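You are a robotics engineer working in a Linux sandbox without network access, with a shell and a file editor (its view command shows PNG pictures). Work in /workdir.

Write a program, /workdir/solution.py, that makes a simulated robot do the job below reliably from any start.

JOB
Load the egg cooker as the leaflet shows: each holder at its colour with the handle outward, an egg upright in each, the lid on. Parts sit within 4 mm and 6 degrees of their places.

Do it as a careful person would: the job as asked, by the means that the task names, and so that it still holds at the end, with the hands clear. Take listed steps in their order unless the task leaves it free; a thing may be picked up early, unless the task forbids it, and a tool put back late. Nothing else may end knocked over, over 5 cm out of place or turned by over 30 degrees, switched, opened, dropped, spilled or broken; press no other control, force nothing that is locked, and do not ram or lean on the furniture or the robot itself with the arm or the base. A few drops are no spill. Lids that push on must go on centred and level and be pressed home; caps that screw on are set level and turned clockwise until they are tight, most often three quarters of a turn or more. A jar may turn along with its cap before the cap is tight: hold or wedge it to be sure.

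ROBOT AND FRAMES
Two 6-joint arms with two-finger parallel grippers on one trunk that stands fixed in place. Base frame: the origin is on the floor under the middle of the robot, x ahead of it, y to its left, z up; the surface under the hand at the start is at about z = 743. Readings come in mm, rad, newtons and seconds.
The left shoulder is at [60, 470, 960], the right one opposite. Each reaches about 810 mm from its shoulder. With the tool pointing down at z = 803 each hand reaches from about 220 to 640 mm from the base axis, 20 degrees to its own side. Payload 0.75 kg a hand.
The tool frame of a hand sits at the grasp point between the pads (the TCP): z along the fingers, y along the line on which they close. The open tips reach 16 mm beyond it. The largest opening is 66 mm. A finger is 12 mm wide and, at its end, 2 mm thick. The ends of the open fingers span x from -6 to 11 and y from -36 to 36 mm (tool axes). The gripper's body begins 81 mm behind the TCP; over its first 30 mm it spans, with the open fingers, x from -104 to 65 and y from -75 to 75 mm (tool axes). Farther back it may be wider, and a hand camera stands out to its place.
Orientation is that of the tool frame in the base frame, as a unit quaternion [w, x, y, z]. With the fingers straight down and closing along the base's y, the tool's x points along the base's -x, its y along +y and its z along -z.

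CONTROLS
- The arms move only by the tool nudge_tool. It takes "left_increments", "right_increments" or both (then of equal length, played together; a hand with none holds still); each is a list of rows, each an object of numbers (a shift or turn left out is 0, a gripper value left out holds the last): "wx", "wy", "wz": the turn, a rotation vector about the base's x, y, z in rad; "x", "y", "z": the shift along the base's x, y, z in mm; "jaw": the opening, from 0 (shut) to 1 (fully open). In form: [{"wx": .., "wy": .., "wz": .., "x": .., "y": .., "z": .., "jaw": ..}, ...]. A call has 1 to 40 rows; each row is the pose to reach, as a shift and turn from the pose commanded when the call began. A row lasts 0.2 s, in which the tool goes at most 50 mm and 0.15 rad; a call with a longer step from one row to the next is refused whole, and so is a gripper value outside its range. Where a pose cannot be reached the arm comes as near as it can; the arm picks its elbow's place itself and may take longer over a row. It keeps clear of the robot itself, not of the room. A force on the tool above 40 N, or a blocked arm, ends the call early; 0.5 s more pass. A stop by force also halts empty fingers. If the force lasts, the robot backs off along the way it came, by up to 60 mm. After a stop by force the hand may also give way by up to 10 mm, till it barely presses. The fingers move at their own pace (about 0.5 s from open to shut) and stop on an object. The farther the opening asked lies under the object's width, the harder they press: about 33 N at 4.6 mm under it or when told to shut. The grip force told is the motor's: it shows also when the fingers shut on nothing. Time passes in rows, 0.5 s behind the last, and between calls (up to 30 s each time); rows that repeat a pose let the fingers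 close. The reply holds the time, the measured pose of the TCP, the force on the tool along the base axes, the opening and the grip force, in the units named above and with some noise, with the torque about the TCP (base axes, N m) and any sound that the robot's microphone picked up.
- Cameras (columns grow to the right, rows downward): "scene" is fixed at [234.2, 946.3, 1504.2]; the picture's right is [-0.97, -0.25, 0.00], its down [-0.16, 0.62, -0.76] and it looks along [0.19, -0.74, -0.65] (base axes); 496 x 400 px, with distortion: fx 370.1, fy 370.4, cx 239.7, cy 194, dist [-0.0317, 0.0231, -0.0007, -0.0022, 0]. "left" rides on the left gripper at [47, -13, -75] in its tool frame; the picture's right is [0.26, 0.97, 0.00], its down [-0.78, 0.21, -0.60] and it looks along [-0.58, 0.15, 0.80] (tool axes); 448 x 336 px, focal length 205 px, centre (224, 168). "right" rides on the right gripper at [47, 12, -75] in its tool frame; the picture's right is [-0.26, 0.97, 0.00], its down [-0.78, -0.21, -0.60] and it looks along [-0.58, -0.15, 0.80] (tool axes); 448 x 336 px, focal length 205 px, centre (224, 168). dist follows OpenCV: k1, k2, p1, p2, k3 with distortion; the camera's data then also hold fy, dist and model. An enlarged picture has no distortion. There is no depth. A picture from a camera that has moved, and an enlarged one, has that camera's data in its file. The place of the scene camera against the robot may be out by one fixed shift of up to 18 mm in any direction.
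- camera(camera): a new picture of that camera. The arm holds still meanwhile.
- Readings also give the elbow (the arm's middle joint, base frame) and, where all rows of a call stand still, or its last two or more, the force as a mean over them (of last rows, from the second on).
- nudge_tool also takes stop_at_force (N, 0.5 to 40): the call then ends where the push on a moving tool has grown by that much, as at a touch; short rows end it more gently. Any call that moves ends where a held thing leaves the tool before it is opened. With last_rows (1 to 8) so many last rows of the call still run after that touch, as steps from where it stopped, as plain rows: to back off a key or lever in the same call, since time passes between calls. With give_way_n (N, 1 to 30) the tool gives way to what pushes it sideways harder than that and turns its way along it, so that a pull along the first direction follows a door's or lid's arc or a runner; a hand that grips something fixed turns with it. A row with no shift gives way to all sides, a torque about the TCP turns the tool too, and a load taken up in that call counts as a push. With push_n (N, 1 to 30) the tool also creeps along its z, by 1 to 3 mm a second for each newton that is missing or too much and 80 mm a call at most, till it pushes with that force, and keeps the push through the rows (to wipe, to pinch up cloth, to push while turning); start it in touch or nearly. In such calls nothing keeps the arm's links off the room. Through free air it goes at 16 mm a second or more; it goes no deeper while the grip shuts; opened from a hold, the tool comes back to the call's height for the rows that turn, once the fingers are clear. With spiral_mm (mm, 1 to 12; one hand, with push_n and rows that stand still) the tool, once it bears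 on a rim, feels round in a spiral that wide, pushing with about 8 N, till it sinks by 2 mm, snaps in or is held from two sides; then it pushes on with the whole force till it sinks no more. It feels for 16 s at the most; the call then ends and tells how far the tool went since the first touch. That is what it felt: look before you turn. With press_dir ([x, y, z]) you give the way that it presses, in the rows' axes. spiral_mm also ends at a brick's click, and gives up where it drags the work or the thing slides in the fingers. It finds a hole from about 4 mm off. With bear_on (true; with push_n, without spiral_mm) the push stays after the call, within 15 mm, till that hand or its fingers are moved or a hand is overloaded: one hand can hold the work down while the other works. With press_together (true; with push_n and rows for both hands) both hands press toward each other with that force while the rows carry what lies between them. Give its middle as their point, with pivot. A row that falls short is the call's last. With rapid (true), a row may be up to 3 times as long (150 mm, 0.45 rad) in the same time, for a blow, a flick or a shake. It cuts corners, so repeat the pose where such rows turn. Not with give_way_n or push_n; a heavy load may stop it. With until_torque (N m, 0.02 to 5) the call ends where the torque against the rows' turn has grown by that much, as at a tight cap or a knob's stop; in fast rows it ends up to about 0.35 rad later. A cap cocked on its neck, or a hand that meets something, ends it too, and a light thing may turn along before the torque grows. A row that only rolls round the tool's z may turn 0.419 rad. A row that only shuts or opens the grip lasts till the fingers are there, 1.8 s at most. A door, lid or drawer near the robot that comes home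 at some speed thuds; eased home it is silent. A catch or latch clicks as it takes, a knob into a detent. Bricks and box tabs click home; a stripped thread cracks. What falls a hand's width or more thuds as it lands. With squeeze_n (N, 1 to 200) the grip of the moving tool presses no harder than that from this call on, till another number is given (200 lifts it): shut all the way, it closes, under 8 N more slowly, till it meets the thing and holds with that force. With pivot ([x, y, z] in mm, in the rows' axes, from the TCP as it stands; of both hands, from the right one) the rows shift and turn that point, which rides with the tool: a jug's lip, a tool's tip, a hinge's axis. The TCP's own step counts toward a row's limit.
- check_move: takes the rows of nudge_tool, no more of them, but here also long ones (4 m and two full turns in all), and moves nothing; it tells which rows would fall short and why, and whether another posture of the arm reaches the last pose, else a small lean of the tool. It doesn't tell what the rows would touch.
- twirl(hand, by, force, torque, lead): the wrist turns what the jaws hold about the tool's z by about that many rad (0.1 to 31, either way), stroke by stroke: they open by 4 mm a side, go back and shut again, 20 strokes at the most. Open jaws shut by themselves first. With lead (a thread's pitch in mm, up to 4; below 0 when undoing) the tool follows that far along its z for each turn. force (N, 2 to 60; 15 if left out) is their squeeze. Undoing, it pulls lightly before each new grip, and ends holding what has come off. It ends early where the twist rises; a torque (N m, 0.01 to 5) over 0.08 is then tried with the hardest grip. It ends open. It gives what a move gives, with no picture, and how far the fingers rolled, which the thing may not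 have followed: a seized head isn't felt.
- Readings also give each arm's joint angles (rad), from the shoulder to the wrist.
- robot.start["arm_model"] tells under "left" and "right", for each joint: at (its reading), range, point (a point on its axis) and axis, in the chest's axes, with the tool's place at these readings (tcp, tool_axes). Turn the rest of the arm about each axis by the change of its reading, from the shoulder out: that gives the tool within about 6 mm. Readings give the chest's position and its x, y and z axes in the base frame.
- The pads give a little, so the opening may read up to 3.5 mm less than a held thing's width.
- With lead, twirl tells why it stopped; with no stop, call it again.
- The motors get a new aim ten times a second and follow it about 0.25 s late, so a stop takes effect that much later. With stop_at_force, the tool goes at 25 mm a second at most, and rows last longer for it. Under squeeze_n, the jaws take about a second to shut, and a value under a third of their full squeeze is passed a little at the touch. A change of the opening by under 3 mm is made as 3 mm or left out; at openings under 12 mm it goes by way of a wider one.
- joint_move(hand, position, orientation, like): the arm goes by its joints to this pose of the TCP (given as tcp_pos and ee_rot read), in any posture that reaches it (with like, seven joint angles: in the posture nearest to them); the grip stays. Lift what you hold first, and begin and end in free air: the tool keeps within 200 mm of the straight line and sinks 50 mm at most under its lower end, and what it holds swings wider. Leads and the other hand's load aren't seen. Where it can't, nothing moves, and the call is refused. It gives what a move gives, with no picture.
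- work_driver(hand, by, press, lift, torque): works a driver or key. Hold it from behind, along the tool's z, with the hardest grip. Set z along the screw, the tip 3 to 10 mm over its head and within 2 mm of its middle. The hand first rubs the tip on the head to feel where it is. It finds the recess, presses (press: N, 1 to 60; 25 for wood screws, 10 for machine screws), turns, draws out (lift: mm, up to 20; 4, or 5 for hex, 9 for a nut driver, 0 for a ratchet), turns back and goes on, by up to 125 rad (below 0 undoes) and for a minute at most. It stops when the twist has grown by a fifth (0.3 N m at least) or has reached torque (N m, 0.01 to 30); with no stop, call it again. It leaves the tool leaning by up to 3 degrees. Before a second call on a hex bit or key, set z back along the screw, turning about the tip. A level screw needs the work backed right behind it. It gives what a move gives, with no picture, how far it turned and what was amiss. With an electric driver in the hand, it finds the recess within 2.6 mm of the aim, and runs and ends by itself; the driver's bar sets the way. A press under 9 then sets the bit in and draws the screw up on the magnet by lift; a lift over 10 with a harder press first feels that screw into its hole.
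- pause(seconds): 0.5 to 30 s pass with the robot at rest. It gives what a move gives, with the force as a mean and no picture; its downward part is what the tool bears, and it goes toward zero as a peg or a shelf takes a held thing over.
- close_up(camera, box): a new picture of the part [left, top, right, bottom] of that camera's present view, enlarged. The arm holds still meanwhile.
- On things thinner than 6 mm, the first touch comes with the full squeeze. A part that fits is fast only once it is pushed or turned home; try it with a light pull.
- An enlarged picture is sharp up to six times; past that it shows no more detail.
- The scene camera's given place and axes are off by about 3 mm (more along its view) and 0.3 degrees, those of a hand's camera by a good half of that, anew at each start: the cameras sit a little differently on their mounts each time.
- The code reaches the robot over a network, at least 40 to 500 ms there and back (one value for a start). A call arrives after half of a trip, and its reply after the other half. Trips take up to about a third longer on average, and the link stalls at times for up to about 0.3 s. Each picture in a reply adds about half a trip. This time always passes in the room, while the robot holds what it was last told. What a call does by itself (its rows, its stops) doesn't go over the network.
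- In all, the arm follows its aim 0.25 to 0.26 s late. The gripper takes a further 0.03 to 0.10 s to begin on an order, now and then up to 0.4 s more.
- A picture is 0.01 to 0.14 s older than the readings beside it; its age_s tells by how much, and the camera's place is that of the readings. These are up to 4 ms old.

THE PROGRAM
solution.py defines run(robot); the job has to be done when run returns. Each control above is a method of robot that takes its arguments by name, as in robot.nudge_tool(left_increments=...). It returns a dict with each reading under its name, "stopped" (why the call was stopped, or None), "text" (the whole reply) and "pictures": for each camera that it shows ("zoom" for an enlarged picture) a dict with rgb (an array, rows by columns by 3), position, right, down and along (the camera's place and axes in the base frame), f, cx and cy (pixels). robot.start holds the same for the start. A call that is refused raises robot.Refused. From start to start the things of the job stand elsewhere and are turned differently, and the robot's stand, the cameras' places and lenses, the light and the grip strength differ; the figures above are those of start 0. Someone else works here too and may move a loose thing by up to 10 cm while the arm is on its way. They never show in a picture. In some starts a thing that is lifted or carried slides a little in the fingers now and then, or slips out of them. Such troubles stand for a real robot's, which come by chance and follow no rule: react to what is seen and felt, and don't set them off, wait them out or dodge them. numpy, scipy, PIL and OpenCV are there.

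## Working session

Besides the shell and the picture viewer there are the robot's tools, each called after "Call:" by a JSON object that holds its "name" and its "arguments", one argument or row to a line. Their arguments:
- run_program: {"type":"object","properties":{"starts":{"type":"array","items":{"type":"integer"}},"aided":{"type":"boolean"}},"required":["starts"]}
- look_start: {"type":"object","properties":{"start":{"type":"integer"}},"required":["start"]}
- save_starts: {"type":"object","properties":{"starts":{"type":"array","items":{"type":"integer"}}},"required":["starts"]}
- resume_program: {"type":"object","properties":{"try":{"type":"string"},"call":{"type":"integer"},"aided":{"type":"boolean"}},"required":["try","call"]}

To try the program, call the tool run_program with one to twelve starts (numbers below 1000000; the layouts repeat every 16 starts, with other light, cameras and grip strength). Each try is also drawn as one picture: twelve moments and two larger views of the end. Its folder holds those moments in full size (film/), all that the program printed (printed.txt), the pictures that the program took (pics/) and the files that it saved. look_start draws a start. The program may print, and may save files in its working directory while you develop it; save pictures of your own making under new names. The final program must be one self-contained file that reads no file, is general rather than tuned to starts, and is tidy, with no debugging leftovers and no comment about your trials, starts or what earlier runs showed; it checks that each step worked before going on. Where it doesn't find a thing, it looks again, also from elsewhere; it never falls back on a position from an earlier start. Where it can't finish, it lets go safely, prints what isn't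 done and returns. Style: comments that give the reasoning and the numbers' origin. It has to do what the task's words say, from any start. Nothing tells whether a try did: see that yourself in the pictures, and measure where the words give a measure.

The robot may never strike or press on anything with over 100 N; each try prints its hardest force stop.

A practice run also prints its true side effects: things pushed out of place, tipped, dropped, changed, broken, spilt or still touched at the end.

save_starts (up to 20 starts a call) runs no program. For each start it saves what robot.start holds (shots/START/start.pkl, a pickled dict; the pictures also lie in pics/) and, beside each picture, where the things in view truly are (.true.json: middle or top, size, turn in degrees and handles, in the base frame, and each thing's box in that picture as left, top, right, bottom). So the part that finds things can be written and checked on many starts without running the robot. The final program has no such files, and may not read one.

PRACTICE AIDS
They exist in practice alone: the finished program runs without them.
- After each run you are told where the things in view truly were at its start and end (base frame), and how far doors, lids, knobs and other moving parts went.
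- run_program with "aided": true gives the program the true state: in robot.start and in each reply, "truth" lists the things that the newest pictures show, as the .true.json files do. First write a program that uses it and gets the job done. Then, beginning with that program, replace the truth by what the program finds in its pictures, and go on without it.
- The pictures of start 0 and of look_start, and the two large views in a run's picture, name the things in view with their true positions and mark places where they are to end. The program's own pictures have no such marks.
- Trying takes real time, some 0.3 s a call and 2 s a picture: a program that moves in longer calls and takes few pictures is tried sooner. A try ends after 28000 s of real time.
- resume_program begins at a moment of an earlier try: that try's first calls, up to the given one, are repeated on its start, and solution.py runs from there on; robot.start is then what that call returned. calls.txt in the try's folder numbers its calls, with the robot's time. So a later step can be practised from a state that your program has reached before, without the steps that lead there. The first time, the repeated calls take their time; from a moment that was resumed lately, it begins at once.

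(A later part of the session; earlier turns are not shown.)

```bash
cd /workdir && cat parts/5_arm.py parts/7_look.py
```

```text
# ---------------------------------------------------------------------------- cameras and arms

class Camera(Frame):
    def __init__(self, robot, name, belief, parent, deviation):
        picture = robot.start["pictures"][name]
        pose = camera_pose(picture)
        super().__init__(belief, parent, inv(parent.pose) @ pose if parent else pose, deviation)
        self.robot, self.name = robot, name
        self.focal, self.centre = picture["f"], np.array([picture["cx"], picture["cy"]])
        self.size = np.array(picture["rgb"].shape[1::-1])

    def view(self, points, per_mm):
        """A picture of the points with so many pixels to a mm, stitched from close-ups."""
        seen = moved(inv(self.pose), points)
        pixels = seen[:, :2] / np.maximum(seen[:, 2:], 30) * self.focal + self.centre
        zoom = np.clip(per_mm * seen[:, 2].max() / self.focal, 1, 6)   # no detail past six times
        tile = self.size / zoom
        low = np.clip(pixels.min(0), 0, self.size - tile / 2)
        high = np.clip(pixels.max(0), low + tile / 2, self.size)
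        counts = np.ceil((high - low) / (0.92 * tile))   # the overlap allows for the distortion
        size, centre = ((high - low) * zoom).astype(int), (self.centre - low) * zoom
        canvas = np.zeros((size[1], size[0], 4), np.uint8)
        hull = cv2.convexHull(np.float32(pixels))
        for index in lattice(np.arange(counts[0]), np.arange(counts[1])):
            middle = low + (index + 0.5) * (high - low) / counts
            if cv2.pointPolygonTest(hull, middle.tolist(), True) < -0.4 * norm(tile):
                continue
            corner = np.clip(middle - tile / 2, 0, self.size - tile)
            part = np.round(np.r_[corner, corner + tile]).astype(int).tolist()
            picture = self.robot.close_up(camera=self.name, box=part)["pictures"]["zoom"]
            scale = zoom * self.focal / picture["f"]
            offset = centre - 0.5 - scale * (np.array([picture["cx"], picture["cy"]]) - 0.5)
            layer = cv2.warpAffine(cv2.cvtColor(np.uint8(picture["rgb"]), cv2.COLOR_RGB2RGBA),
                                   np.c_[scale * np.eye(2), offset], size.tolist(),
                                   flags=cv2.INTER_CUBIC)
            filled = cv2.erode(layer[..., 3], np.ones((5, 5))) == 255
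            canvas[filled] = layer[filled]
        view = View(canvas[..., :3], zoom * self.focal, centre, self)
        view.free &= cv2.erode(canvas[..., 3], np.ones((11, 11))) > 0
        return view


# The arm as `arm_model` describes it: the upper arm is cranked by BEND, the wrist is spherical.
UPPER_ARM, FOREARM, HAND_LENGTH, BEND = 305.85, 300.0, 199.75, 0.196
LOWEST = np.array([-2.6, -1.7, BEND + 0.16, -2.2, 0.15, -3.04])     # short of the joints' stops,
HIGHEST = np.array([2.6, 1.215, 3.0, 2.2, 2.19, 3.04])              # a straight elbow or wrist
RESERVE = np.array([0.1, 0.025, 0.15, 0.1, 0.1, 0.12])  # plans leave this much for corrections
REACH = 596.0   # from shoulder to wrist, with that reserve
PARKED = np.array([1.3, -0.6, 1.9, 0, 1.5, 0])      # swung outward, clear of the scene's view
SLACK = doubt(0.6, 0.6, 0.1, 0.1)   # what the arm's constant errors leave unexplained at the tool


class Arm(Frame):
    """One arm.  As a frame it is the tool, and its six errors are those of the joint readings.

    Joint angles here leave out the reading's idle third one, and count alike on both sides.
    """

    def __init__(self, robot, world, side):
        sign = 1 if side == "left" else -1
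        self.stand = Frame(world.belief, None, shift(60, 470 * sign, 960), doubt(5, 2, 0.5, 0))
        super().__init__(world.belief, self.stand, None, np.repeat([0.7, 2.5], 3) * DEG)
        self.robot, self.world, self.side = robot, world, side
        self.mirror = np.array([-sign, 1, 1, -sign, 1, -sign])
        self.parked = PARKED * (sign, 1, 1, 1, 1, 1)
        self.held = self.command = None
        self.read(robot.start)
        self.tool = Frame(world.belief, self, np.eye(4), SLACK)
        self.camera = Camera(robot, side, world.belief, self.tool, doubt(1.7, 2.2, 0.2, 0.2))

    def read(self, reply):
        self.reply = reply
        self.reading = np.delete(reply[f"{self.side}_joint angles"], 2) * self.mirror
        self.opening = reply[f"{self.side}_width"]

    @property
    def joints(self):
        return self.reading + self.belief.errors[self.slot]

    @property
    def shoulder(self):
        return self.stand.pose[:3, 3]

    @property
    def pose(self):
        return self.forward(self.joints)[0]

    def forward(self, joints, as_read=False):
        """The tool's pose and the places of the wrist and the elbow, truly or as they are read."""
        turn, lift, bend, roll, pitch, spin = np.moveaxis(joints, -1, 0)
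        stand = self.stand.base if as_read else self.stand.pose
        elbow = stand @ about("z", turn) @ about("y", lift + BEND) @ shift(z=UPPER_ARM)
        wrist = elbow @ about("y", bend - BEND) @ shift(z=FOREARM)
        hand = about("z", roll) @ about("y", pitch) @ about("z", spin) @ shift(z=HAND_LENGTH)
        return wrist @ hand, wrist[..., :3, 3], elbow[..., :3, 3]

    def inverse(self, tool):
        """The joint angles, elbow up; beyond the arm's reach they lie outside the limits."""
        wrist = inv(self.stand.pose) @ tool @ (inv(self.tool.local) @ shift(z=-HAND_LENGTH))
        x, y, z = np.moveaxis(wrist[..., :3, 3], -1, 0)
        bend = np.arccos(np.clip((x * x + y * y + z * z - UPPER_ARM ** 2 - FOREARM ** 2)
                                 / (2 * UPPER_ARM * FOREARM), -1, 1))
        turn = np.arctan2(y, x)
        lift = (np.arctan2(np.hypot(x, y), z)
                - np.arctan2(FOREARM * np.sin(bend), UPPER_ARM + FOREARM * np.cos(bend)))
        hand = about("y", -lift - bend) @ about("z", -turn) @ wrist
        roll = np.arctan2(hand[..., 1, 2], hand[..., 0, 2])
        spin = np.arctan2(hand[..., 2, 1], -hand[..., 2, 0])
        return np.stack([turn, lift - BEND, bend + BEND, roll, tilt_of(hand), spin], -1)

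    def allows(self, joints, reserve=1.0):
        reading, margin = joints - self.belief.errors[self.slot], reserve * RESERVE
        return ((reading > LOWEST + margin) & (reading < HIGHEST - margin)).all(-1)

    def nearest_joints(self, tool):
        """Joint angles within the limits that come close to the poses."""
        errors = self.belief.errors[self.slot]
        joints = self.inverse(self.drawn_in(tool, REACH + 7))
        return np.clip(joints, LOWEST + errors, HIGHEST + errors)

    def drawn_in(self, tool, reach=REACH):
        """The poses, shifted level toward the shoulder as far as the reach demands."""
        wrist = tool[..., :3, 3] - HAND_LENGTH * tool[..., :3, 2] - self.shoulder
        out = norm(wrist[..., :2], axis=-1)
        excess = np.maximum(out - np.sqrt(np.maximum(reach ** 2 - wrist[..., 2] ** 2, 4e4)), 0)
        return shift(-wrist[..., 0] * excess / out, -wrist[..., 1] * excess / out) @ tool

    def room(self, joints, opening, things):
        """The least distance of the hand and the forearm from the things and the table."""
        tool, wrist, elbow = self.forward(joints)
        points = moved(np.float32(tool), np.float32(hand_skin(opening)))
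        rooms = [clearance(points, things), points[..., 2].min(-1) - self.world.height,
                 clearance(np.linspace(wrist, elbow, 9, axis=-2), things, 70) - 45]
        for thing in things:    # a handle is so slim that it could pass between those points
            if thing.shape is HOLDER and norm(tool[:, :3, 3] - thing.middle, axis=1).min() < 200:
                rooms.append(hand_distance(moved(inv(tool) @ thing.pose, HANDLE), opening) - 1)
        return np.minimum.reduce(rooms)

    def lead(self, joints, directions):
        """By how much the command has to lead the joints, against gravity and friction.

        Weights (kg), softness (rad per N m) and friction (rad) are fitted to slow moves.
        """
        def energy(angles):
            tool, wrist, elbow = self.forward(angles)
            return 0.00981 * (0.86 * elbow[..., 2] + 0.88 * wrist[..., 2] + 0.32 * tool[..., 2, 3])
        load = (energy(joints[:, None] + 1e-4 * np.eye(6)) - energy(joints)[:, None]) / 1e-4
        friction = (3.7, 3.2, 4.5, 2.5, 2, 4.5) + np.abs(load) * (0, 1.25, 1.1, 0, 0, 0)
        return (load * (0, 2.8, 2.8, 4, 4, 0) + directions * friction) / 1000

    def at_ease(self):
        """The command that holds the arm where it is without straining against anything."""
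        return np.clip(self.reading + self.lead(self.reading[None], 0)[0], LOWEST, HIGHEST)

    def take_over(self):
        """Command the present pose outright, since rows count from the commanded pose.

        That is unknown at first, and a stop of either arm resets it for both.
        """
        self.command = self.at_ease()
        pose = self.forward(self.command, as_read=True)[0]
        turn = np.roll(Rotation.from_matrix(pose[:3, :3]).as_quat(), 1)
        try:
            self.read(self.robot.joint_move(
                hand=self.side, position=pose[:3, 3].tolist(), orientation=turn.tolist(),
                like=np.insert(self.command * self.mirror, 2, 0).tolist()))
        except self.robot.Refused:
            debug_say("joint_move refused")  # DEBUG
            self.command = self.reading

    def send(self, commands, opening=None, **options):
        """One call of nudge_tool, with a row for each set of commanded joint angles."""
        poses = self.forward(np.vstack([self.command, commands]), as_read=True)[0]
        steps = np.c_[poses[1:, :3, 3] - poses[0, :3, 3], untwist(poses[1:] @ inv(poses[0]))[:, 3:]]
        jaw = {} if opening is None else {"jaw": float(np.clip(opening / 66, 0, 1))}
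        rows = [dict(zip(("x", "y", "z", "wx", "wy", "wz"), row), **jaw) for row in steps.tolist()]
        before = self.reading
        try:
            self.read(self.robot.nudge_tool(**{f"{self.side}_increments": rows}, **options))
            stop = self.reply["stopped"] or next((key for key in self.reply if "reach" in key), "")
        except self.robot.Refused as refusal:
            stop = refusal
        self.command = commands[-1]
        self.tool.fade(0.98 * np.exp(-norm(self.reading - before)), SLACK)
        debug_send(self, commands, opening, options)  # DEBUG
        if stop:
            self.take_over()
            raise Trouble(f"the {self.side} arm did not finish its move: {stop}")

    def in_rows(self, start, path, pace, turn):
        """Joint angles along a path, so dense that the tool goes and turns no more than this."""
        track = [start]
        for goal in path:
            poses = self.forward(np.linspace(track[-1], goal, 21))[0]
            steps = untwist(inv(poses[:-1]) @ poses[1:])
            rows = 20 * max(norm(steps[:, :3], axis=1).max() / pace,
                            norm(steps[:, 3:], axis=1).max() / turn)
            track += list(np.linspace(track[-1], goal, int(rows) + 2)[1:])
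        return np.array(track)

    def follow(self, path, pace, opening=None):
        """Move through true joint angles, with the tool going up to `pace` mm in a row."""
        if not self.allows(np.array(path), -0.4).all():
            raise Trouble(f"the {self.side} arm cannot reach that pose")
        track = self.in_rows(self.joints, path, pace, 0.09) - self.belief.errors[self.slot]
        directions = np.clip(np.diff(track, axis=0) / 0.001, -1, 1)
        commands = np.clip(track[1:] + self.lead(track[1:], directions), LOWEST, HIGHEST)
        commands = self.in_rows(self.command, commands, 48, 0.13)[1:]   # a row's own limits
        # A call's turn is a single rotation vector, so it has to stay well under half a turn.
        for part in np.array_split(commands, np.ceil(len(commands) / 26)):
            self.send(part, opening)

    def settle(self, tool, points, tolerance, keen=(0, 0, 0)):
        """Correct the pose until these points of the tool are within `tolerance` of their aims.

        Height counts half, and a miss along the direction `keen` threefold.
        """
        goal, extra = self.inverse(tool), 0
        for attempt in range(14):
            miss = moved(tool, points) - moved(self.tool.pose, points)
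            miss = np.maximum(norm(miss * (1, 1, 0.5), axis=1), 3 * np.abs(miss @ keen))
            debug_settle(self, tool, miss)  # DEBUG
            if miss.max() < tolerance * max(1, attempt / 7):    # friction scatters by about 0.6 mm
                break
            before = goal - self.joints
            self.follow([goal + extra], 10)
            after = goal - self.joints      # a joint that sticks is urged on
            extra = np.where(before * after > 0, extra + np.clip(0.6 * after, -0.003, 0.003), 0)

    def press(self, tool, depth):
        """Aim below a pose, by the joints that a force from below would load.

        Aiming straight down would bend the wrist on as well and drag the thing by about 2 mm.
        """
        joints = self.inverse(tool)
        slopes = (self.forward(joints + 1e-4 * np.eye(6))[0][:, 2, 3]
                  - self.forward(joints)[0][2, 3]) / 1e-4
        self.follow([joints - depth * slopes / (slopes @ slopes)], 3)

    def grip(self, opening, **options):
        """Work the fingers.  They shake the arm, which would creep if it were under strain."""
        self.send(self.at_ease()[None])
        self.send(np.tile(self.command, (3, 1)), opening, **options)

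    def hide(self, view, opening=None):
        """Leave out of a view what this arm covers in it."""
        back = inv(view.camera.pose)
        for finger in finger_sections(opening or self.opening, FINGER[:, 0]):
            for piece in np.concatenate([finger[:-1], finger[1:]], 1):
                view.cover(moved(back @ self.tool.pose, piece), 6)
        if view.camera is not self.camera:
            view.cover(moved(back @ self.tool.pose, HAND.skin), 6)
            _, wrist, elbow = self.forward(self.joints)
            for link in moved(back, np.array([[wrist, elbow], [elbow, self.shoulder]])):
                view.cover(link, 45 * view.focal / max(link[:, 2].min(), 200))

    def look(self):
        picture = self.robot.camera(camera=self.side)["pictures"][self.side]
        view = View(picture["rgb"], self.camera.focal, self.camera.centre, self.camera)
        self.hide(view)
        return view


# ------------------------------------------------------------------------------------- looking

WANTED = {COOKER: 1, LEAFLET: 1, GUARD: 1, GRID: 1, LID: 1, BOARD: 1, EGG: 6, HOLDER: 6}
CELLS = [(x, side) for side in SIDES for x in COLUMNS]
COLOURS = ("black", "white", "blue", "green", "yellow", "red")  # as the leaflet takes them


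class Lookout:
    """Finds the things and keeps track of them, with the scene's and the hands' cameras."""

    def __init__(self, robot, planner):
        self.planner, self.world, self.arms = planner, planner.world, planner.arms
        self.scene = Camera(robot, "scene", self.world.belief, None, doubt(10, 10, 0.3, 0.3))

    def overview(self, points, per_mm):
        """The scene camera's picture of the points, without what the arms hide."""
        view = self.scene.view(points, per_mm)
        for arm in self.arms:
            arm.hide(view)
        return view

    def tour(self, point, count, arms=None):
        """Pictures of a point by the nearest hand, from postures that differ widely."""
        for arm in sorted(arms or self.arms, key=lambda arm: norm(arm.shoulder - point)):
            postures = self.planner.viewpoints(arm, point)
            postures = postures[np.abs(postures[:, 5]) < 2.4]
            if len(postures):
                novelty = np.full(len(postures), np.inf)
                for _ in range(count):
                    posture = postures[novelty.argmax()]
                    novelty = np.minimum(novelty, norm(postures - posture, axis=1))
                    self.planner.travel(arm, posture, 66)
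                    yield arm.look()
                return

    def take_in(self, view, but=None):
        """Correct the estimates by all that a picture shows; returns what it should show but
        does not."""
        absent = []
        for thing in self.planner.others(but):
            share = self.world.share_in_view(view, thing) if thing.shape is not LEAFLET else 0
            seen = share > 0.2 and self.world.observe(view, thing)
            per_mm = view.focal / norm(thing.middle - view.camera.pose[:3, 3])
            if not seen and share > 0.7 and per_mm > 0.4:
                debug_say("absent", thing, round(share, 2), round(norm(view.camera.pose[:3, 3] - thing.middle)))  # DEBUG
                absent.append(thing)
        return absent

    def confirm(self, view, thing):
        """Whether the thing is seen.  What is round it comes first, since that fixes the camera."""
        self.take_in(view, thing)
        return self.world.observe(view, thing, nudged=True)

    def look_again(self, thing):
        """Look for the thing from other sides, and forget it if it is not there.

        Only the table is searched for forgotten things, so in the cooker each look is wider.
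        """
        for view in self.tour(thing.middle, 6 if thing.in_cooker else 2):
            if self.confirm(view, thing):
                return True
            thing.loosen(thing.in_cooker * doubt(4, 5, 10, 6), shift(*thing.middle))
        self.world.forget(thing)
        return False

    def tell_ends(self, egg):
        """A lying egg looks much the same end for end, so enlarged pictures have to tell."""
        ends = np.array([np.eye(4), shift(z=EGG.high[2]) @ about("y", np.pi)])
        hits, spread = np.zeros(2), np.diag(doubt(2, 2, 5, 5) ** 2)
        for view in self.tour(egg.middle, 3):
            self.take_in(view)
            view = view.camera.view(egg.surroundings(8), 3)
            hits += [view.fit(EGG, pose, pose, spread, self.world.blockers(view, egg))[3]
                     for pose in inv(view.camera.pose) @ egg.pose @ ends]
        debug_say("ends", hits)  # DEBUG
        if hits.argmax():
            egg.attach(egg.parent, egg.pose @ ends[1])
            egg.loosen(doubt(5, 2, 4, 8), shift(*egg.middle))

    def read_marks(self, view, cooker):
        """The colours that a picture shows on the rim, as votes: [colour, cell]."""
        pose, blockers = inv(view.camera.pose) @ cooker.pose, self.world.blockers(view, cooker)
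        names = []
        for x, side in CELLS:
            mark, metal = (view.colour(moved(pose @ shift(x, side * MARK_ROW, RIM),
                                             lattice(along, (-2, 2), [0])), blockers)
                           for along in ((-10, -3, 3, 10), (-28, -23, 23, 28)))
            names.append(colour_name(mark, metal, 0.8))
        return np.array([[name == colour for name in names] for colour in COLOURS])

    def missing(self):
        return [shape for shape, count in WANTED.items() if len(self.world.all(shape)) < count]

    def take_stock(self, view, spot=None):
        """Round a spot, or else everywhere: forget what has gone, and find what is missing."""
        world = self.world
        area = WORK_AREA if spot is None else around(spot, 190)
        for thing in self.take_in(view):
            inside = (thing.middle[:2] > area[:2]).all() and (thing.middle[:2] < area[2:]).all()
            loose = thing.parent is world.table and thing.shape is not COOKER
            if inside and loose and not world.observe(view, thing, nudged=True):
                world.forget(thing)
        for shape in self.missing():
            world.discover(view, shape, WANTED[shape] - len(world.all(shape)), area)
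        plain = ((SPOTS[:, :2] - 30 > area[:2]) & (SPOTS[:, :2] + 30 < area[2:])).all(1)
        for corner in lattice((-25, 25), (-25, 25), [world.height + 10]):
            plain &= view.shows(SPOTS + corner, world)
        world.unseen[plain] *= 0.2

    def survey(self):
        self.planner.park()
        heights = self.world.height + np.array([-8, 157])
        self.take_stock(self.overview(lattice(WORK_AREA[::2], WORK_AREA[1::2], heights), 1.0))

    def likely_spots(self):
        """How likely each spot is to hold a missing thing, before any looking."""
        spots = SPOTS + (0, 0, self.world.height + 30)
        gaps = clearance(spots[:, None], self.world.things, 300)
        chances = np.exp(-norm((spots - spots.mean(0)) / (350, 650, np.inf), axis=1) ** 2)
        hints = [self.world.vacated[shape] for shape in self.missing() if shape in self.world.vacated]
        hints += [board.middle for board in self.world.all(BOARD) if EGG in self.missing()]
        for hint in hints:
            chances += 8 * np.exp(-(norm(spots - hint, axis=1) / 130) ** 2)
        return chances * (gaps > 5)

    def search(self):
        """Look with the hands for what is still missing."""
        nearness = np.exp(-(norm(SPOTS[:, None] - SPOTS, axis=2) / 70) ** 2)
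        for _ in range(14):
            if not self.missing():
                break
            best = (nearness @ (self.world.unseen * self.likely_spots())).argmax()
            spot = SPOTS[best] + (0, 0, self.world.height + 20)
            debug_say("search", spot, [NAMES[s] for s in self.missing()])  # DEBUG
            self.world.unseen[nearness[best] > 0.4] *= 0.3    # even if no hand gets a view of it
            for view in self.tour(spot, 2):
                self.take_stock(view, spot)
                if not self.missing():
                    break
```

```bash
cd /workdir && cat parts/6_plan.py
```

```text
# ------------------------------------------------------------------------------------ planning

def pinch(tips, width, azimuths, cost=0.0, beyond=0.0, leans=range(-78, 79, 6), rolls=(0,)):
    """Grasps round one place of the finger tips' middle: records of tool pose, width and cost.

    The fingers close along one of the `azimuths` and reach `beyond` that place.  The tool leans
    about the closing line by one of the `leans`, and across it by one of the `rolls` (degrees).
    """
    azimuth, lean, roll = lattice(azimuths, leans, rolls).T * DEG
    grasps = np.zeros(len(lean), [("pose", float, (4, 4)), ("width", float), ("cost", float)])
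    grasps["pose"] = (shift(*tips) @ about("z", azimuth) @ about("x", roll)
                      @ about("y", np.pi + lean) @ shift(z=beyond) @ shift(*-TIP))
    grasps["width"] = width
    grasps["cost"] = cost + np.minimum((np.c_[lean / 40, roll / 18] / DEG) ** 2, 4).sum(1)
    return grasps


def egg_pinch(short, roll):
    """Grasps of an egg whose finger tips end so many mm short of its waist, if they hold.

    At the upper tip the shell slopes by 2.1 degrees a mm and by nearly half the roll.  The pads'
    friction bears a slope of about 25 degrees.
    """
    slope = 2.1 * (short - 3) + 0.45 * abs(roll)
    width = 43 + (roll / 20) ** 2 - (short - 3) ** 2 / 20
    return pinch((0, 0, EGG_WAIST + short / 2), width, [0] if slope < 21.5 else [],
                 2 + (max(slope - 10, 0) / 5) ** 3, -short / 2, range(-48, 49, 6), [roll])


def by_the_tips(shape, pinches):
    """Those of the grasps in which nothing but the finger tips touches the thing."""
    grasps = np.concatenate(pinches)
    skin = moved(grasps["pose"], hand_skin(grasps["width"] + 10))
    return grasps[shape.distance(skin.reshape(-1, 3)).reshape(len(grasps), -1).min(1) > 1.5]


def hooks(shape, opening):
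    """Poses, from a standing shape, of a holder that is laid over to serve as a rake: a corner of
    its base dips 8 mm into the opening, and all else stays clear."""
    past, *angles = lattice((-12, 9), np.arange(0, 360, 12), (85, 72), np.arange(45, 360, 90)).T
    azimuth, tilt, roll = np.array(angles) * DEG
    poses = (shift(*opening) @ about("z", azimuth) @ shift(0, past, -8) @ about("x", tilt)
             @ shift(y=np.hypot(25, 25)) @ about("z", roll))
    skin = np.vstack([box_skin(corners, 2) for corners in shape.boxes])
    skin = skin[(norm((skin - opening)[:, :2], axis=1) > RING_HOLE) & (skin[:, 2] > opening[2] - 3)]
    return [pose for pose in poses if HOLDER.distance(moved(inv(pose), skin)).min() > 2.5]


OPENINGS = {HOLDER: lattice([0], [0], [RING]), GRID: lattice(COLUMNS, (-ROW, ROW), [GRID_WALL])}
GRASPS = {shape: by_the_tips(shape, pinches) for shape, pinches in {
    GUARD: [pinch((0, 0, 20), 4, [0]), pinch((0, 0, 22), 44, [90], 3)],
    GRID: [pinch((0, 0, 36), 4, [0]), pinch((0, 0, 40), 44, [90], 3, 4)]
    + [pinch((11 * side, 0, 41), 4, [0], 2) for side in SIDES],
    # A handle's broad faces give the safer hold: its narrow ones are mostly rounding.
    HOLDER: [pinch(KNOB - (0, 0, 2), 12, [0, 180], 0, 4),
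             pinch(KNOB - (0, 0, 2), 18, [90, 270], 1.5, 4)],
    LID: [pinch((0, 0, 24), 22, range(0, 180, 15), 0, 4)],
    EGG: [pinch((0, 0, EGG_WAIST), 43, [0], 0, 5),
          pinch((0, 0, EGG_WAIST + 1), 43, [0], 1, 2, range(-48, 49, 6), range(-12, 13, 6))],
}.items()}
# Spare grasps for tight spots: a grid by a pair of its walls; a holder by its plates, or its handle
# higher up or a little askew; an egg aslant and above its waist, for a far corner cell.
SPARE_GRASPS = {shape: by_the_tips(shape, pinches) for shape, pinches in {
    GRID: [pinch((35 * side, 37, 14), 16, [90, 270], 6) for side in SIDES]
    + [pinch((68, 0, 14), 24, [0, 180], 6)],
    HOLDER: [pinch((0, 0, RING - 1), 50, range(0, 360, 90), 5, 3, range(-180, 180, 10))]
    + [pinch((17 * i, 17 * j, RING / 2), RING, [0], 2, 0, range(-180, 180, 12), (-90, 90))
       for i in SIDES for j in SIDES]
    + [pinch(KNOB + (0, 0, up), width, np.add(faces, skew), cost + abs(skew) / 3, 4)
       for width, faces, cost in ((12, (0, 180), 1.5), (18, (90, 270), 3))
       for up, skew in ((4, 0), (0, -6), (0, 6))],
    EGG: [egg_pinch(short, roll) for short in (3, 6, 8.5, 10, 11.5) for roll in range(-36, 37, 3)],
}.items()}
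WIDE_GAP, NARROW_GAP = 24.0, 6.0    # fingers wider than a thing: with room enough, and at least
REGRASP = 2.5   # what setting a thing down and taking it anew costs in itself


class Place:
    """Where a thing stands or is to stand, relative to the frame that carries it.

    The last `depth` mm of the way there are a close fit, whose mouth may be set off a little.
    Above them the thing keeps `aside`.
    """

    def __init__(self, shape, parent, local, depth=0.0, aside=(0, 0, 0)):
        self.shape, self.parent, self.local, self.depth = shape, parent, local, depth
        self.in_cooker = is_of_cooker(parent)
        self.gap = NARROW_GAP * (1 if self.in_cooker else 2)
        self.mouth, self.aside = np.zeros(3), parent.pose[:3, :3] @ aside
        under = PEDESTAL.high[0] + 15 - moved(self.pose, shape.corners)[:, 0].min()
        self.aside[0] += max(under, 0)

    @property
    def pose(self):
        return self.parent.pose @ self.local

    def turns(self):
        """The turns about z with which the thing stands there just as well."""
        step = self.shape.period or (5 if self.in_cooker else 15) * DEG
        return about("z", np.arange(0, 359 * DEG, step))

    def error(self, thing):
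        """How far the thing's middle is from its place there, in mm, and its turn in degrees."""
        middle = shift(z=self.shape.high[2] / 2)
        pose = inv(self.pose @ middle) @ thing.pose @ middle
        yaw = wrapped(yaw_of(pose), self.shape.period) if self.shape.period else 0
        return untwist(pose @ about("z", yaw - yaw_of(pose))) / doubt(1, 1, 1, 1)


class Planner:
    """Chooses grasps and ways that the arms can reach and that keep clear of all known things."""

    def __init__(self, world, arms):
        self.world, self.arms = world, arms

    def others(self, thing):
        return [other for other in self.world.things if thing not in (other, other.parent)]

    def cruise(self):
        """The height at which things pass over all but the leaflet, even if not yet found."""
        carried = next((arm.held for arm in self.arms if arm.held), None)
        tops = [thing.surroundings(0)[:, 2].max() for thing in self.others(carried)
                if thing.shape is not LEAFLET]
        unknown = HOLDER if self.world.all(LEAFLET) else LEAFLET
        return 22 + max(tops + [self.world.height + unknown.high[2]])

    def way_up(self, arm, tools, place):
        """The tool poses along which a held thing leaves its place: [..., step, pose]."""
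        first = place.depth + 10
        last = max(self.cruise() - place.pose[2, 3], first + 12)
        rises = np.r_[0, first, np.linspace(first + 8, last, 5)]
        aside = np.outer(rises > first, place.aside)
        poses = shift(aside[:, 0], aside[:, 1], rises) @ tools[..., None, :, :]
        poses[..., 2:, :, :] = arm.drawn_in(poses[..., 2:, :, :], REACH + (4 if arm.held else 0))
        return poses

    def way_back(self, arm, tools):
        """The tool poses along which the empty hand leaves a grasp: back, then up."""
        back = tools[..., None, :, :] @ shift(z=-np.array([0.0, 20, 45]))
        last = back[..., 2:, :, :]
        rise = np.maximum(self.cruise() + 20 - last[..., 2, 3], 20) * (0.4, 1)
        return np.concatenate([back, arm.drawn_in(shift(z=rise) @ last)], -3)

    def access(self, arm, thing, place, holds, widths):
        """The cost of taking or leaving the thing at the place: [turn, hold].

        Once the thing is in the hand, the reserves that the plan kept may be used up.
        """
        reserve, least = (0.2, -3) if arm.held else (1, -1)
        tools = place.pose @ place.turns()[:, None] @ holds
        costs, others = np.full(tools.shape[:2], np.inf), self.others(thing)
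        turn, hold = np.nonzero(arm.allows(arm.inverse(tools), reserve))
        if not len(turn):
            return costs
        back, up = self.way_back(arm, tools[turn, hold]), self.way_up(arm, tools[turn, hold], place)
        joints = arm.inverse(np.concatenate([back, up], 1))
        gaps = np.repeat([place.gap, 0], [back.shape[1], up.shape[1]])
        room = np.where(arm.allows(joints, reserve).all(1), 25.0, -np.inf)
        for step, gap in enumerate(gaps):
            alive = np.flatnonzero(room > least)
            for some in (alive[k:k + 400] for k in range(0, len(alive), 400)):  # to save memory
                room[some] = np.minimum(
                    room[some], arm.room(joints[some, step], widths[hold[some]] + gap, others))
        # Where the arm has to draw in as it lifts, the thing needs room beside its straight way.
        poses = up[:, 2:] @ inv(holds)[hold, None]
        sway = norm(poses[..., :2, 3] - place.pose[:2, 3] - place.aside[:2], axis=-1)
        check = (sway > 1) & (room > least)[:, None]
        if check.any():
            check[check] = clearance(moved(poses[check], thing.shape.skin), others) < 6 + least
            room[check.any(1)] = -np.inf
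        # The hand follows its path to within about 3 mm, so coming closer than 8 mm has a cost.  So
        # has a nearly straight elbow, with which the hand creeps by as much while the fingers work.
        risks = (np.maximum(8 - room, 0) / 3.6) ** 3 + (0.42 / (joints[:, 0, 2] - BEND + 1e-3)) ** 3
        costs[turn, hold] = np.where(room > least, risks, np.inf)
        return costs

    def options(self, thing, place, grasps):
        """The cost of each grasp at the place, and the best turn for it: [arm, grasp] each."""
        costs = np.array([self.access(arm, thing, place, grasps["pose"], grasps["width"])
                          for arm in self.arms])
        return costs.min(1) + grasps["cost"] / 2, costs.argmin(1)

    def grasps_for(self, thing, places):
        """The usual grasps, and the best of the spare ones where the usual ones do poorly."""
        grasps, spare = GRASPS[thing.shape], SPARE_GRASPS.get(thing.shape)
        for place in places:
            if spare is not None and self.options(thing, place, grasps)[0].min() > 4:
                costs = self.options(thing, place, spare)[0].min(0)
                grasps = np.concatenate([grasps, spare[np.argsort(costs)[:30]]])
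        return grasps

    def can_take(self, thing, place):
        return self.options(thing, place, self.grasps_for(thing, [place]))[0].min() < np.inf

    def widest_gap(self, arm, thing, tool, width):
        """How much wider than the thing the fingers have room to open at a grasp."""
        gaps, others = np.linspace(NARROW_GAP, WIDE_GAP, 7), self.others(thing)
        joints = arm.inverse(self.way_back(arm, tool)[:3])
        roomy = [arm.room(joints, width + gap, others).min() > 3 for gap in gaps]
        return max(gaps[np.logical_and.accumulate(roomy)], default=NARROW_GAP)

    def blindness(self, arm, shape, grasps):
        """A cost for each grasp in which the hand's camera sees too little to aim the thing."""
        if shape is EGG:    # it sits right before the camera in every grasp
            return np.zeros(len(grasps))
        camera = arm.camera
        view = View(np.zeros((*camera.size[::-1], 3)), camera.focal, camera.centre, camera)
        arm.hide(view, grasps["width"][0])
        seen = [len(view.visible(shape, pose, [])) for pose in inv(grasps["pose"] @ camera.local)]
        return (np.maximum(90 - np.array(seen), 0) / 22) ** 2

    def free_spots(self, thing):
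        """A few roomy spots on the table at which the thing can be set down and taken anew."""
        others, radius = self.others(thing), norm(thing.shape.high - thing.shape.low) / 2
        spots = lattice(np.arange(200, 620, 15), np.arange(-450, 600, 15), [self.world.height])
        room = clearance(spots[:, None] + lattice([0], [0], (3, 20, 60, 100)), others, 200) - radius
        reaches = np.array([norm(spots[:, :2] - arm.shoulder[:2], axis=1) for arm in self.arms])
        chosen = []
        for reach in [reaches.max(0)] * 3 + [reaches.min(0)] * 2:   # for both arms, then for either
            cost = (np.maximum(reach - 540, 0) + 2 * np.maximum(60 - room, 0)
                    + 0.05 * norm(spots - thing.pose[:3, 3], axis=1))
            cost[room < 15] = np.inf
            for spot in chosen:
                cost[norm(spots - spot, axis=1) < 55] = np.inf
            if np.isfinite(cost.min()):
                chosen.append(spots[cost.argmin()])
        return chosen

    def stops(self, thing):
        """Places on the table for the thing: upright, and lying too if it lies now."""
        rests = thing.shape.rests
        lying = max(rests, key=lambda rest: rest[2, :3] @ thing.pose[2, :3])
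        for spot in self.free_spots(thing):
            for yaw in np.arange(0, 360, 30) * DEG:
                if yaw < (thing.shape.period or 1e-3):
                    yield Place(thing.shape, self.world.table, flat(*spot[:2], 0, yaw))
                if lying is not rests[0]:
                    yield Place(thing.shape, self.world.table, flat(*spot[:2], 0, yaw) @ lying)

    def first_leg(self, thing, start, goal):
        """How to move the thing next: the arm, the grasp, and the goal or a place on the way."""
        grasps = self.grasps_for(thing, (start, goal))
        taking, turns = self.options(thing, start, grasps)
        blind = [self.blindness(arm, thing.shape, grasps) for arm in self.arms]
        places, leaving = [goal], self.options(thing, goal, grasps)[0][None] + blind
        costs = taking + leaving
        for stop in self.stops(thing):
            if not costs.min() > taking.min() + leaving[0].min() + REGRASP + 1:
                break
            places.append(stop)
            leaving = np.vstack([leaving, self.options(thing, stop, grasps)[0][None]])
            onward = np.r_[0, np.full(len(places) - 1, np.inf)][:, None, None]
            for _ in range(3):  # the cost from each stop on, by way of up to three in all
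                legs = leaving[1:] + (leaving + onward).min(0)
                onward[1:] = REGRASP + legs.min((1, 2), keepdims=True)
            costs = taking + leaving + onward
        if not np.isfinite(costs.min()):
            debug_say("no way", taking.min(1), leaving[0].min(1))  # DEBUG
            raise Trouble(f"no hand can bring the {thing} to its place")
        target, arm, index = np.unravel_index(costs.argmin(), costs.shape)
        grasp = grasps[index].copy()
        debug_plan(self, thing, taking, leaving, costs, places, target, arm, grasp)  # DEBUG
        grasp["pose"] = start.turns()[turns[arm, index]] @ grasp["pose"]
        return self.arms[arm], grasp, places[target]

    def overreach(self, point):
        """By how much a point is beyond the 700 mm in which any grasp reaches it."""
        return min(norm(point - arm.shoulder) for arm in self.arms) - 700

    def drags(self, thing, rake, hook, costs):
        """Straight ways on which a hooked rake draws the thing nearer: the rake's places along
        each, and its cost by [arm, grasp], given the `costs` of hooking."""
        shape, others = thing.shape, [other for other in self.others(thing) if other is not rake]
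        handle = shape.skin[shape.skin[:, 2] == shape.high[2]].mean(0, keepdims=True)
        both = np.vstack([shape.skin, moved(hook, HOLDER.skin)])
        for heading in about("z", np.arange(0, 360, 15) * DEG)[:, :3, 0]:
            steps, worst = shift(*np.outer(heading, np.arange(0, 181, 30))), costs
            places = [Place(HOLDER, thing, step @ hook, 8) for step in steps]
            left = [max(self.overreach(point), 0) for point in moved(thing.pose @ steps, handle)]
            for k in range(1, len(steps)):
                if (left[k] >= left[k - 1] or worst.min() == np.inf
                        or clearance(moved(thing.pose @ steps[k], both), others) < 10):
                    break
                worst = np.maximum(worst, self.options(rake, places[k], GRASPS[HOLDER])[0])
                yield places[:k + 1], worst + left[k] / 5 + k / 2

    def raking(self, thing):
        """How to get at a thing that no hand can take: a holder to serve as a rake, the arm, the
        grasp and the rake's places.  With no places that holder is just put out of the way."""
        grasps, least, plan = GRASPS[HOLDER], np.inf, None
        blind = [self.blindness(arm, HOLDER, grasps) for arm in self.arms]
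        opening = min(OPENINGS[thing.shape], key=lambda at: self.overreach(moved(thing.pose, at)))
        usable = hooks(thing.shape, opening) if tilt_of(thing.pose) < 5 * DEG else []
        for rake in self.world.all(HOLDER):
            if rake is thing or rake.in_cooker:
                continue
            taking = self.options(rake, Place(HOLDER, rake.parent, rake.local), grasps)[0] + blind
            apart = norm(rake.middle - thing.middle)
            for hook in usable + [None]:
                ways = [([], apart)] if apart < 170 else []
                if hook is not None:
                    costs = self.options(rake, Place(HOLDER, thing, hook, 8), grasps)[0]
                    promising = (costs + taking).min() < least - 3
                    ways = self.drags(thing, rake, hook, costs) if promising else []
                for places, costs in ways:
                    costs = costs + taking
                    if costs.min() < least:
                        arm, index = np.unravel_index(costs.argmin(), costs.shape)
                        least, plan = costs.min(), (rake, self.arms[arm], grasps[index], places)
            debug_say("raking", rake, least)  # DEBUG
        if not plan:
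            raise Trouble(f"no hand can get at the {thing}")
        return plan

    def route(self, arm, goal):
        """Joint angles to pass on the way to `goal`, so that the hand and its load stay clear."""
        others, ends = self.others(arm.held), np.array([arm.joints, goal])
        routes = [[arm.joints, goal]]
        for rise, reach in lattice((30, 70, 130), (REACH, 520, 440)):
            raised = arm.inverse(arm.drawn_in(shift(z=rise) @ arm.forward(ends)[0], reach))
            routes.append([arm.joints, *np.clip(raised, LOWEST + RESERVE, HIGHEST - RESERVE), goal])
        rooms = []
        for route in routes:
            joints = np.vstack([np.linspace(a, b, 3 + int(np.abs(b - a) @ (30, 30, 25, 12, 12, 6)))
                                for a, b in zip(route, route[1:])])
            room = arm.room(joints, 66.0, others)
            if arm.held:
                skin = moved(arm.forward(joints)[0] @ arm.held.local, arm.held.shape.skin)
                room = np.minimum.reduce([room, clearance(skin, others),
                                          skin[..., 2].min(1) - self.world.height])
            rooms.append(room.min())
            if rooms[-1] > min(18, room[0] - 2, room[-1] - 2):
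                return route[1:]
        if max(rooms) < 4:
            raise Trouble(f"the {arm.side} arm has no clear way")
        return routes[int(np.argmax(rooms))][1:]

    def viewpoints(self, arm, point):
        """Safe joint angles at which the hand's camera sees the point above its fingers."""
        azimuth, lean, roll, distance = lattice(
            np.arange(0, 360, 30) * DEG, np.array([12, 28, 44, 58]) * DEG,
            np.arange(0, 360, 45) * DEG, (240, 330, 440)).T
        eyes = shift(*point) @ about("z", azimuth) @ about("y", np.pi - lean) @ shift(z=-distance)
        tools = eyes @ about("z", roll) @ about("x", -20 * DEG) @ inv(arm.camera.local)
        joints = arm.inverse(tools)
        x, y, z = tools[:, :3, 3].T     # the hand stays over the table and away from its shoulder
        good = (arm.allows(joints) & (z > self.cruise() + 40) & (tools[:, 2, 2] < -0.5) & (x > 200)
                & (np.abs(y) < 680) & (norm(tools[:, :2, 3] - arm.shoulder[:2], axis=1) > 220))
        if good.any():
            good[good] = arm.room(joints[good], 66.0, self.world.things) >= 25
        for thing in self.world.all(COOKER) + self.world.all(LEAFLET):
            back = inv(thing.pose)
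            good &= ~thing.shape.hides(moved(back, eyes[:, :3, 3]), moved(back, point)[0], 0)
        costs = distance / 100 + 3 * lean + np.abs(joints[:, 5]) / 2
        return joints[good][np.argsort(costs[good], kind="stable")]

    def park(self, but=None):
        for arm in self.arms:
            if arm is not but and norm(arm.joints - arm.parked) > 0.3:
                arm.follow(self.route(arm, arm.parked), 36)

    def travel(self, arm, joints, opening=None):
        self.park(but=arm)
        arm.follow(self.route(arm, joints), 25 if arm.held else 36, opening)
```

```bash
cd /workdir && cat parts/8_transfer.py
```

```text
# ------------------------------------------------------------------------------- moving things

EGG_SQUEEZE = 12    # twenty times an egg's weight, and well under what cracks a shell


class Transfer:
    """One arm's handling of one thing, from the grasp to the release."""

    def __init__(self, lookout, arm, thing, start):
        self.lookout, self.planner, self.world = lookout, lookout.planner, lookout.world
        self.arm, self.thing = arm, thing
        self.place, self.turn = start, np.eye(4)    # whence the thing comes, later where it goes

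    def grasp(self, hold, width):
        """Go to the thing, looking on the way whether it is still there, and shut the fingers."""
        arm, thing = self.arm, self.thing
        gap = self.planner.widest_gap(arm, thing, thing.pose @ hold, width)
        arm.hold = hold  # DEBUG

        def way():
            return self.planner.way_back(arm, thing.pose @ hold)

        self.planner.travel(arm, arm.inverse(way()[-1]), width + gap)
        for steps in ([3, 2], [1], []):
            self.check_table(arm.look())
            if steps:
                arm.follow(arm.inverse(way()[steps]), 20)
        arm.settle(way()[1], TIP[None], gap / 6)
        arm.follow(arm.inverse(way()[:1]), 8)
        is_egg = thing.shape is EGG
        for tries_left in (2, 1, 0):
            # A finger that meets a standing egg 1 mm early rolls it by over 2 degrees.
            arm.settle(way()[0], TIP[None], 1.2, way()[0][:3, 1] * is_egg)
            debug_say(f"bend {100 * (arm.joints[2] - BEND):.0f}", "at grasp", untwist(inv(way()[0]) @ arm.tool.pose) / doubt(1, 1, 1, 1))  # DEBUG
            arm.grip(0, squeeze_n=EGG_SQUEEZE if is_egg else 200)
            debug_say("closed", arm.opening, untwist(inv(way()[0]) @ arm.tool.pose) / doubt(1, 1, 1, 1), debug_truth(arm, thing) if thing.shape is EGG else "")  # DEBUG
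            # The arm may creep while the fingers shut, and leave them too near an edge.  Then they
            # take a new grip, except on an egg, which might fall over meanwhile.
            if is_egg or not tries_left or norm((inv(way()[0]) @ arm.tool.pose)[:3:2, 3]) < 3.5:
                break
            arm.grip(width + NARROW_GAP)
        if not max(width - 6, width / 2) < arm.opening < width + 3:
            raise Trouble(f"the fingers shut to {arm.opening} mm instead of on the {thing}")
        tips = arm.tool.pose @ shift(*TIP)      # the fingers have centred the thing between them
        off_centre = (inv(tips) @ way()[0] @ shift(*TIP))[1, 3]
        thing.attach(arm.tool, shift(*-off_centre * tips[:3, 1]) @ thing.pose)
        thing.loosen(np.r_[1, 0.3, 1, np.full(3, 1.5 * DEG)], tips)
        arm.held = thing

    def check_table(self, view):
        """Make sure that nobody has moved the thing or one of its neighbours."""
        thing, world = self.thing, self.world
        doubtful = [other for other in self.lookout.take_in(view, thing)
                    if other.parent is world.table and other.shape in GRASPS
                    and norm(other.middle - thing.middle) < 150]
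        if world.share_in_view(view, thing) > 0.3:
            doubtful.insert(0, thing)
        for other in doubtful:
            seen = world.observe(view, other, nudged=True) or self.seen_from_afar(other)
            if not seen and other.parent is world.table:
                world.forget(other)
                raise Trouble(f"the {other} is no longer where it was")

    def seen_from_afar(self, thing):
        return self.lookout.confirm(self.lookout.overview(thing.surroundings(12), 2), thing)

    def check_hold(self, thorough=False):
        """Measure how the thing sits in the fingers, since it may have slid."""
        arm, thing = self.arm, self.thing
        thing.loosen(SLIDE / 6, arm.tool.pose @ shift(*TIP))
        if thorough:    # no weight takes up the play about the shoulder's upright axis
            arm.tool.loosen(doubt(0, 0, 0, 0.4), arm.stand.pose)
        seen = self.lookout.confirm(arm.look(), thing)
        if not seen:
            thing.loosen(SLIDE, arm.tool.pose @ shift(*TIP))
        if thorough or not seen:
            seen |= self.seen_from_afar(thing)
        debug_say("in hand", seen, arm.opening, untwist(arm.hold @ thing.local) / doubt(1, 1, 1, 1), debug_truth(arm, thing) if thorough else "")  # DEBUG
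        return seen

    def lift(self):
        arm = self.arm
        arm.follow(arm.nearest_joints(self.planner.way_up(arm, arm.tool.pose, self.place)[1:]), 12)
        if not self.check_hold():
            raise Trouble(f"the {self.thing} is not seen in the hand")

    def costs(self, place):
        """The cost of each turn with which the thing, as it is held, can be left at the place."""
        return self.planner.access(self.arm, self.thing, place, inv(self.thing.local)[None],
                                   np.array([self.arm.opening]))[:, 0]

    def aim_at(self, place):
        # Of turns that are equally good, take the one that is nearest.
        swing = norm(untwist(inv(place.pose @ place.turns()) @ self.thing.pose)[:, 3:], axis=1)
        costs = self.costs(place) + 0.02 * swing
        debug_say("put costs", costs.min())  # DEBUG
        if not np.isfinite(costs.min()):
            raise Trouble(f"the {self.thing} does not fit its place as it is held")
        self.place, self.turn = place, place.turns()[costs.argmin()]

    def tool(self, rise=0.0):
        """The tool's pose that holds the thing so far above its place."""
        x, y, _ = np.multiply.outer(self.place.mouth, np.greater(rise, 5))
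        return shift(x, y, rise) @ self.place.pose @ self.turn @ inv(self.thing.local)

    def height(self):
        return self.thing.pose[2, 3] - self.place.pose[2, 3]

    def move_to(self, rise, pace):
        heights = np.linspace(self.height(), rise, 2 + int(abs(self.height() - rise) / 10))[1:]
        self.arm.follow(self.arm.inverse(self.tool(heights)), pace)
        debug_say("down", rise, self.place.error(self.thing), self.arm.reply[self.arm.side + "_wrist_force"])  # DEBUG

    def steady(self, rise):
        self.arm.settle(self.tool(rise), moved(self.thing.local, self.thing.shape.corners[::2]), 1.2)
        debug_say("hover", self.place.error(self.thing))  # DEBUG

    def carry_over(self, place):
        """Carry the thing to just above the place."""
        arm = self.arm
        self.aim_at(place)
        self.planner.travel(arm, arm.inverse(self.planner.way_up(arm, self.tool(), place)[-1]))
        self.check_hold(thorough=True)
        self.aim_at(place)
        arm.follow(arm.inverse(self.planner.way_up(arm, self.tool(), place)[:0:-1]), 12)

    def put(self, place):
        """Lower the thing into the place; where it catches, try again."""
        self.carry_over(place)
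        for _ in range(4):
            self.check_hold(thorough=True)
            if self.enter() and self.touch_down():
                return self.release()
            self.move_to(place.depth + 8, 8)
        raise Trouble(f"the {self.thing} does not go down into its place")

    def rake(self, catch, places):
        """Hook the thing into another one and draw that along."""
        arm = self.arm
        self.carry_over(places[0])
        self.check_table(arm.look())
        self.check_hold(thorough=True)
        self.steady(13)
        debug_say("hook", debug_truth(arm, self.thing), debug_truth(arm, catch))  # DEBUG
        self.move_to(0, 3)
        tools = np.array([place.pose for place in places]) @ inv(self.thing.local)
        arm.follow(arm.nearest_joints(tools), 6)
        catch.attach(self.world.table, places[-1].pose @ inv(places[0].local))
        catch.loosen(doubt(12, 0.3, 0.1, 15))
        debug_say("dragged", self.height(), debug_truth(arm, self.thing), debug_truth(arm, catch))  # DEBUG

    def set_right(self, place):
        """Correct a thing that is in its place already, without taking it out."""
        self.aim_at(place)
        if not self.touch_down():
            raise Trouble(f"the {self.thing} does not go down into its place")
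        self.release()

    def enter(self):
        """Lower the thing past the edge at which a close fit begins."""
        depth = self.place.depth
        self.steady(depth + 6)
        if depth > 15:
            self.move_to(depth - 12, 5)
            self.check_hold()
            if self.height() > depth - 6 or norm(self.place.error(self.thing)[3:5]) > 3:
                return False
            self.move_to(6, 8)
        return True

    def touch_down(self):
        self.steady(4)
        if self.thing.shape is EGG and not self.place.in_cooker:
            # Dragged along the table by 2 mm an egg tips over, so it is let go just above it.
            for rise in (1.5, 1, 0.5, 0):
                if self.height() > 1.8:
                    self.move_to(rise, 3)
        else:
            self.move_to(0, 3)
            for depth in (2.5, 4.5, 7):     # until the thing stays behind the command
                self.arm.press(self.tool(), depth)
                debug_say("press", depth, self.place.error(self.thing), self.arm.reply[self.arm.side + "_wrist_force"])  # DEBUG
                if self.height() > 2.2 - depth:
                    break
        return self.height() < (5 if self.place.in_cooker else 9)

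    def let_go(self, support):
        """Open the fingers as wide as there is room for."""
        arm, thing = self.arm, self.thing
        arm.held = None
        thing.attach(support, thing.pose)
        thing.loosen(doubt(1.5, 1.5, 2, 2), shift(*thing.middle))
        arm.grip(arm.opening + self.planner.widest_gap(arm, thing, arm.tool.pose, arm.opening))

    def come_to_rest(self):
        """Expect what the place does to a thing that is let go: a ring centres, a floor levels.

        The lid is left to be measured in full, since a rib on the rim would tilt it only little.
        """
        thing, place = self.thing, self.place
        local = inv(place.pose) @ thing.pose
        if thing.shape is EGG and place.in_cooker:
            thing.attach(place.parent, place.pose)
            thing.loosen(doubt(0.6, 0.8, 2.5, 0), place.pose @ shift(z=EGG_WAIST))
            place.parent.loosen(doubt(1, 0, 0, 1))      # the light holder may have given way
        elif thing.shape is not LID and tilt_of(place.pose) < 1:
            thing.attach(place.parent, place.pose @ flat(*local[:2, 3], 0, yaw_of(local)))
            thing.loosen(doubt(2.5, 0.3, 1.5 if thing.shape is EGG else 0.1, 2))

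    def release(self):
        """Let go, draw back, and see whether the thing has stayed."""
        arm, thing = self.arm, self.thing
        debug_say("before release", debug_truth(arm, thing) if thing.shape is EGG else "")  # DEBUG
        self.let_go(self.place.parent)
        self.come_to_rest()
        way = arm.nearest_joints(self.planner.way_back(arm, arm.tool.pose))
        arm.follow(way[1:3], 10)
        seen = self.lookout.confirm(arm.look(), thing)
        arm.follow(way[3:], 20)
        debug_say("left", seen, self.place.error(thing), debug_truth(arm, thing))  # DEBUG
        if not seen and not self.lookout.look_again(thing):
            raise Trouble(f"the {thing} did not stay where it was put")

    def abandon(self):
        """After a trouble: put down what the hand still holds, and get clear."""
        arm, thing, place = self.arm, self.thing, self.place
        if arm.held:
            arm.grip(0)
            if arm.opening > 2:
                return self.set_aside()
            arm.held = None
            if place.in_cooker and norm(place.error(thing)[:2]) < 15:   # it may have fallen in
                thing.attach(place.parent, place.pose @ self.turn)
                thing.loosen(doubt(3, 3, 6, 3), shift(*thing.middle))
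                self.get_clear()
                return self.lookout.look_again(thing)
            self.world.forget(thing)
        self.get_clear()

    def set_aside(self):
        """Lift the thing straight out and put it on the table: standing, lying or as it hangs."""
        arm, thing = self.arm, self.thing
        rise = self.planner.cruise() - thing.surroundings(0)[:, 2].min()
        if rise > 0:
            arm.follow(arm.nearest_joints(shift(z=np.linspace(0, rise, 8)[1:]) @ arm.tool.pose), 12)
        if self.check_hold(thorough=True):
            for place in sorted(self.planner.stops(thing), key=lambda stop: tilt_of(stop.pose) > 1):
                if np.isfinite(self.costs(place).min()):
                    return self.put(place)
        for spot in self.planner.free_spots(thing)[:1]:
            above = shift(*(spot - thing.middle)[:2]) @ arm.tool.pose
            self.planner.travel(arm, arm.nearest_joints(above))
            self.lay_down()
            return self.world.forget(thing)
        raise Trouble(f"there is no place to set the {thing} down")

    def get_clear(self):
        arm = self.arm
        if arm.tool.pose[2, 3] < self.planner.cruise() + 10:
            arm.grip(arm.opening + NARROW_GAP)
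            arm.follow(arm.nearest_joints(self.planner.way_back(arm, arm.tool.pose)[1:]), 15)

    def lay_down(self):
        """As a last resort, lower the thing where it is until something bears it, and let go."""
        arm = self.arm
        if arm.held:
            drop = self.thing.surroundings(0)[:, 2].min() - self.world.height
            with contextlib.suppress(Trouble):
                for tool in shift(z=-np.arange(0, drop + 3, 3)) @ arm.tool.pose:
                    arm.follow(arm.nearest_joints(tool[None]), 3)
                    if arm.tool.pose[2, 3] > tool[2, 3] + 4:
                        break
            self.let_go(self.world.table)
        self.get_clear()
```

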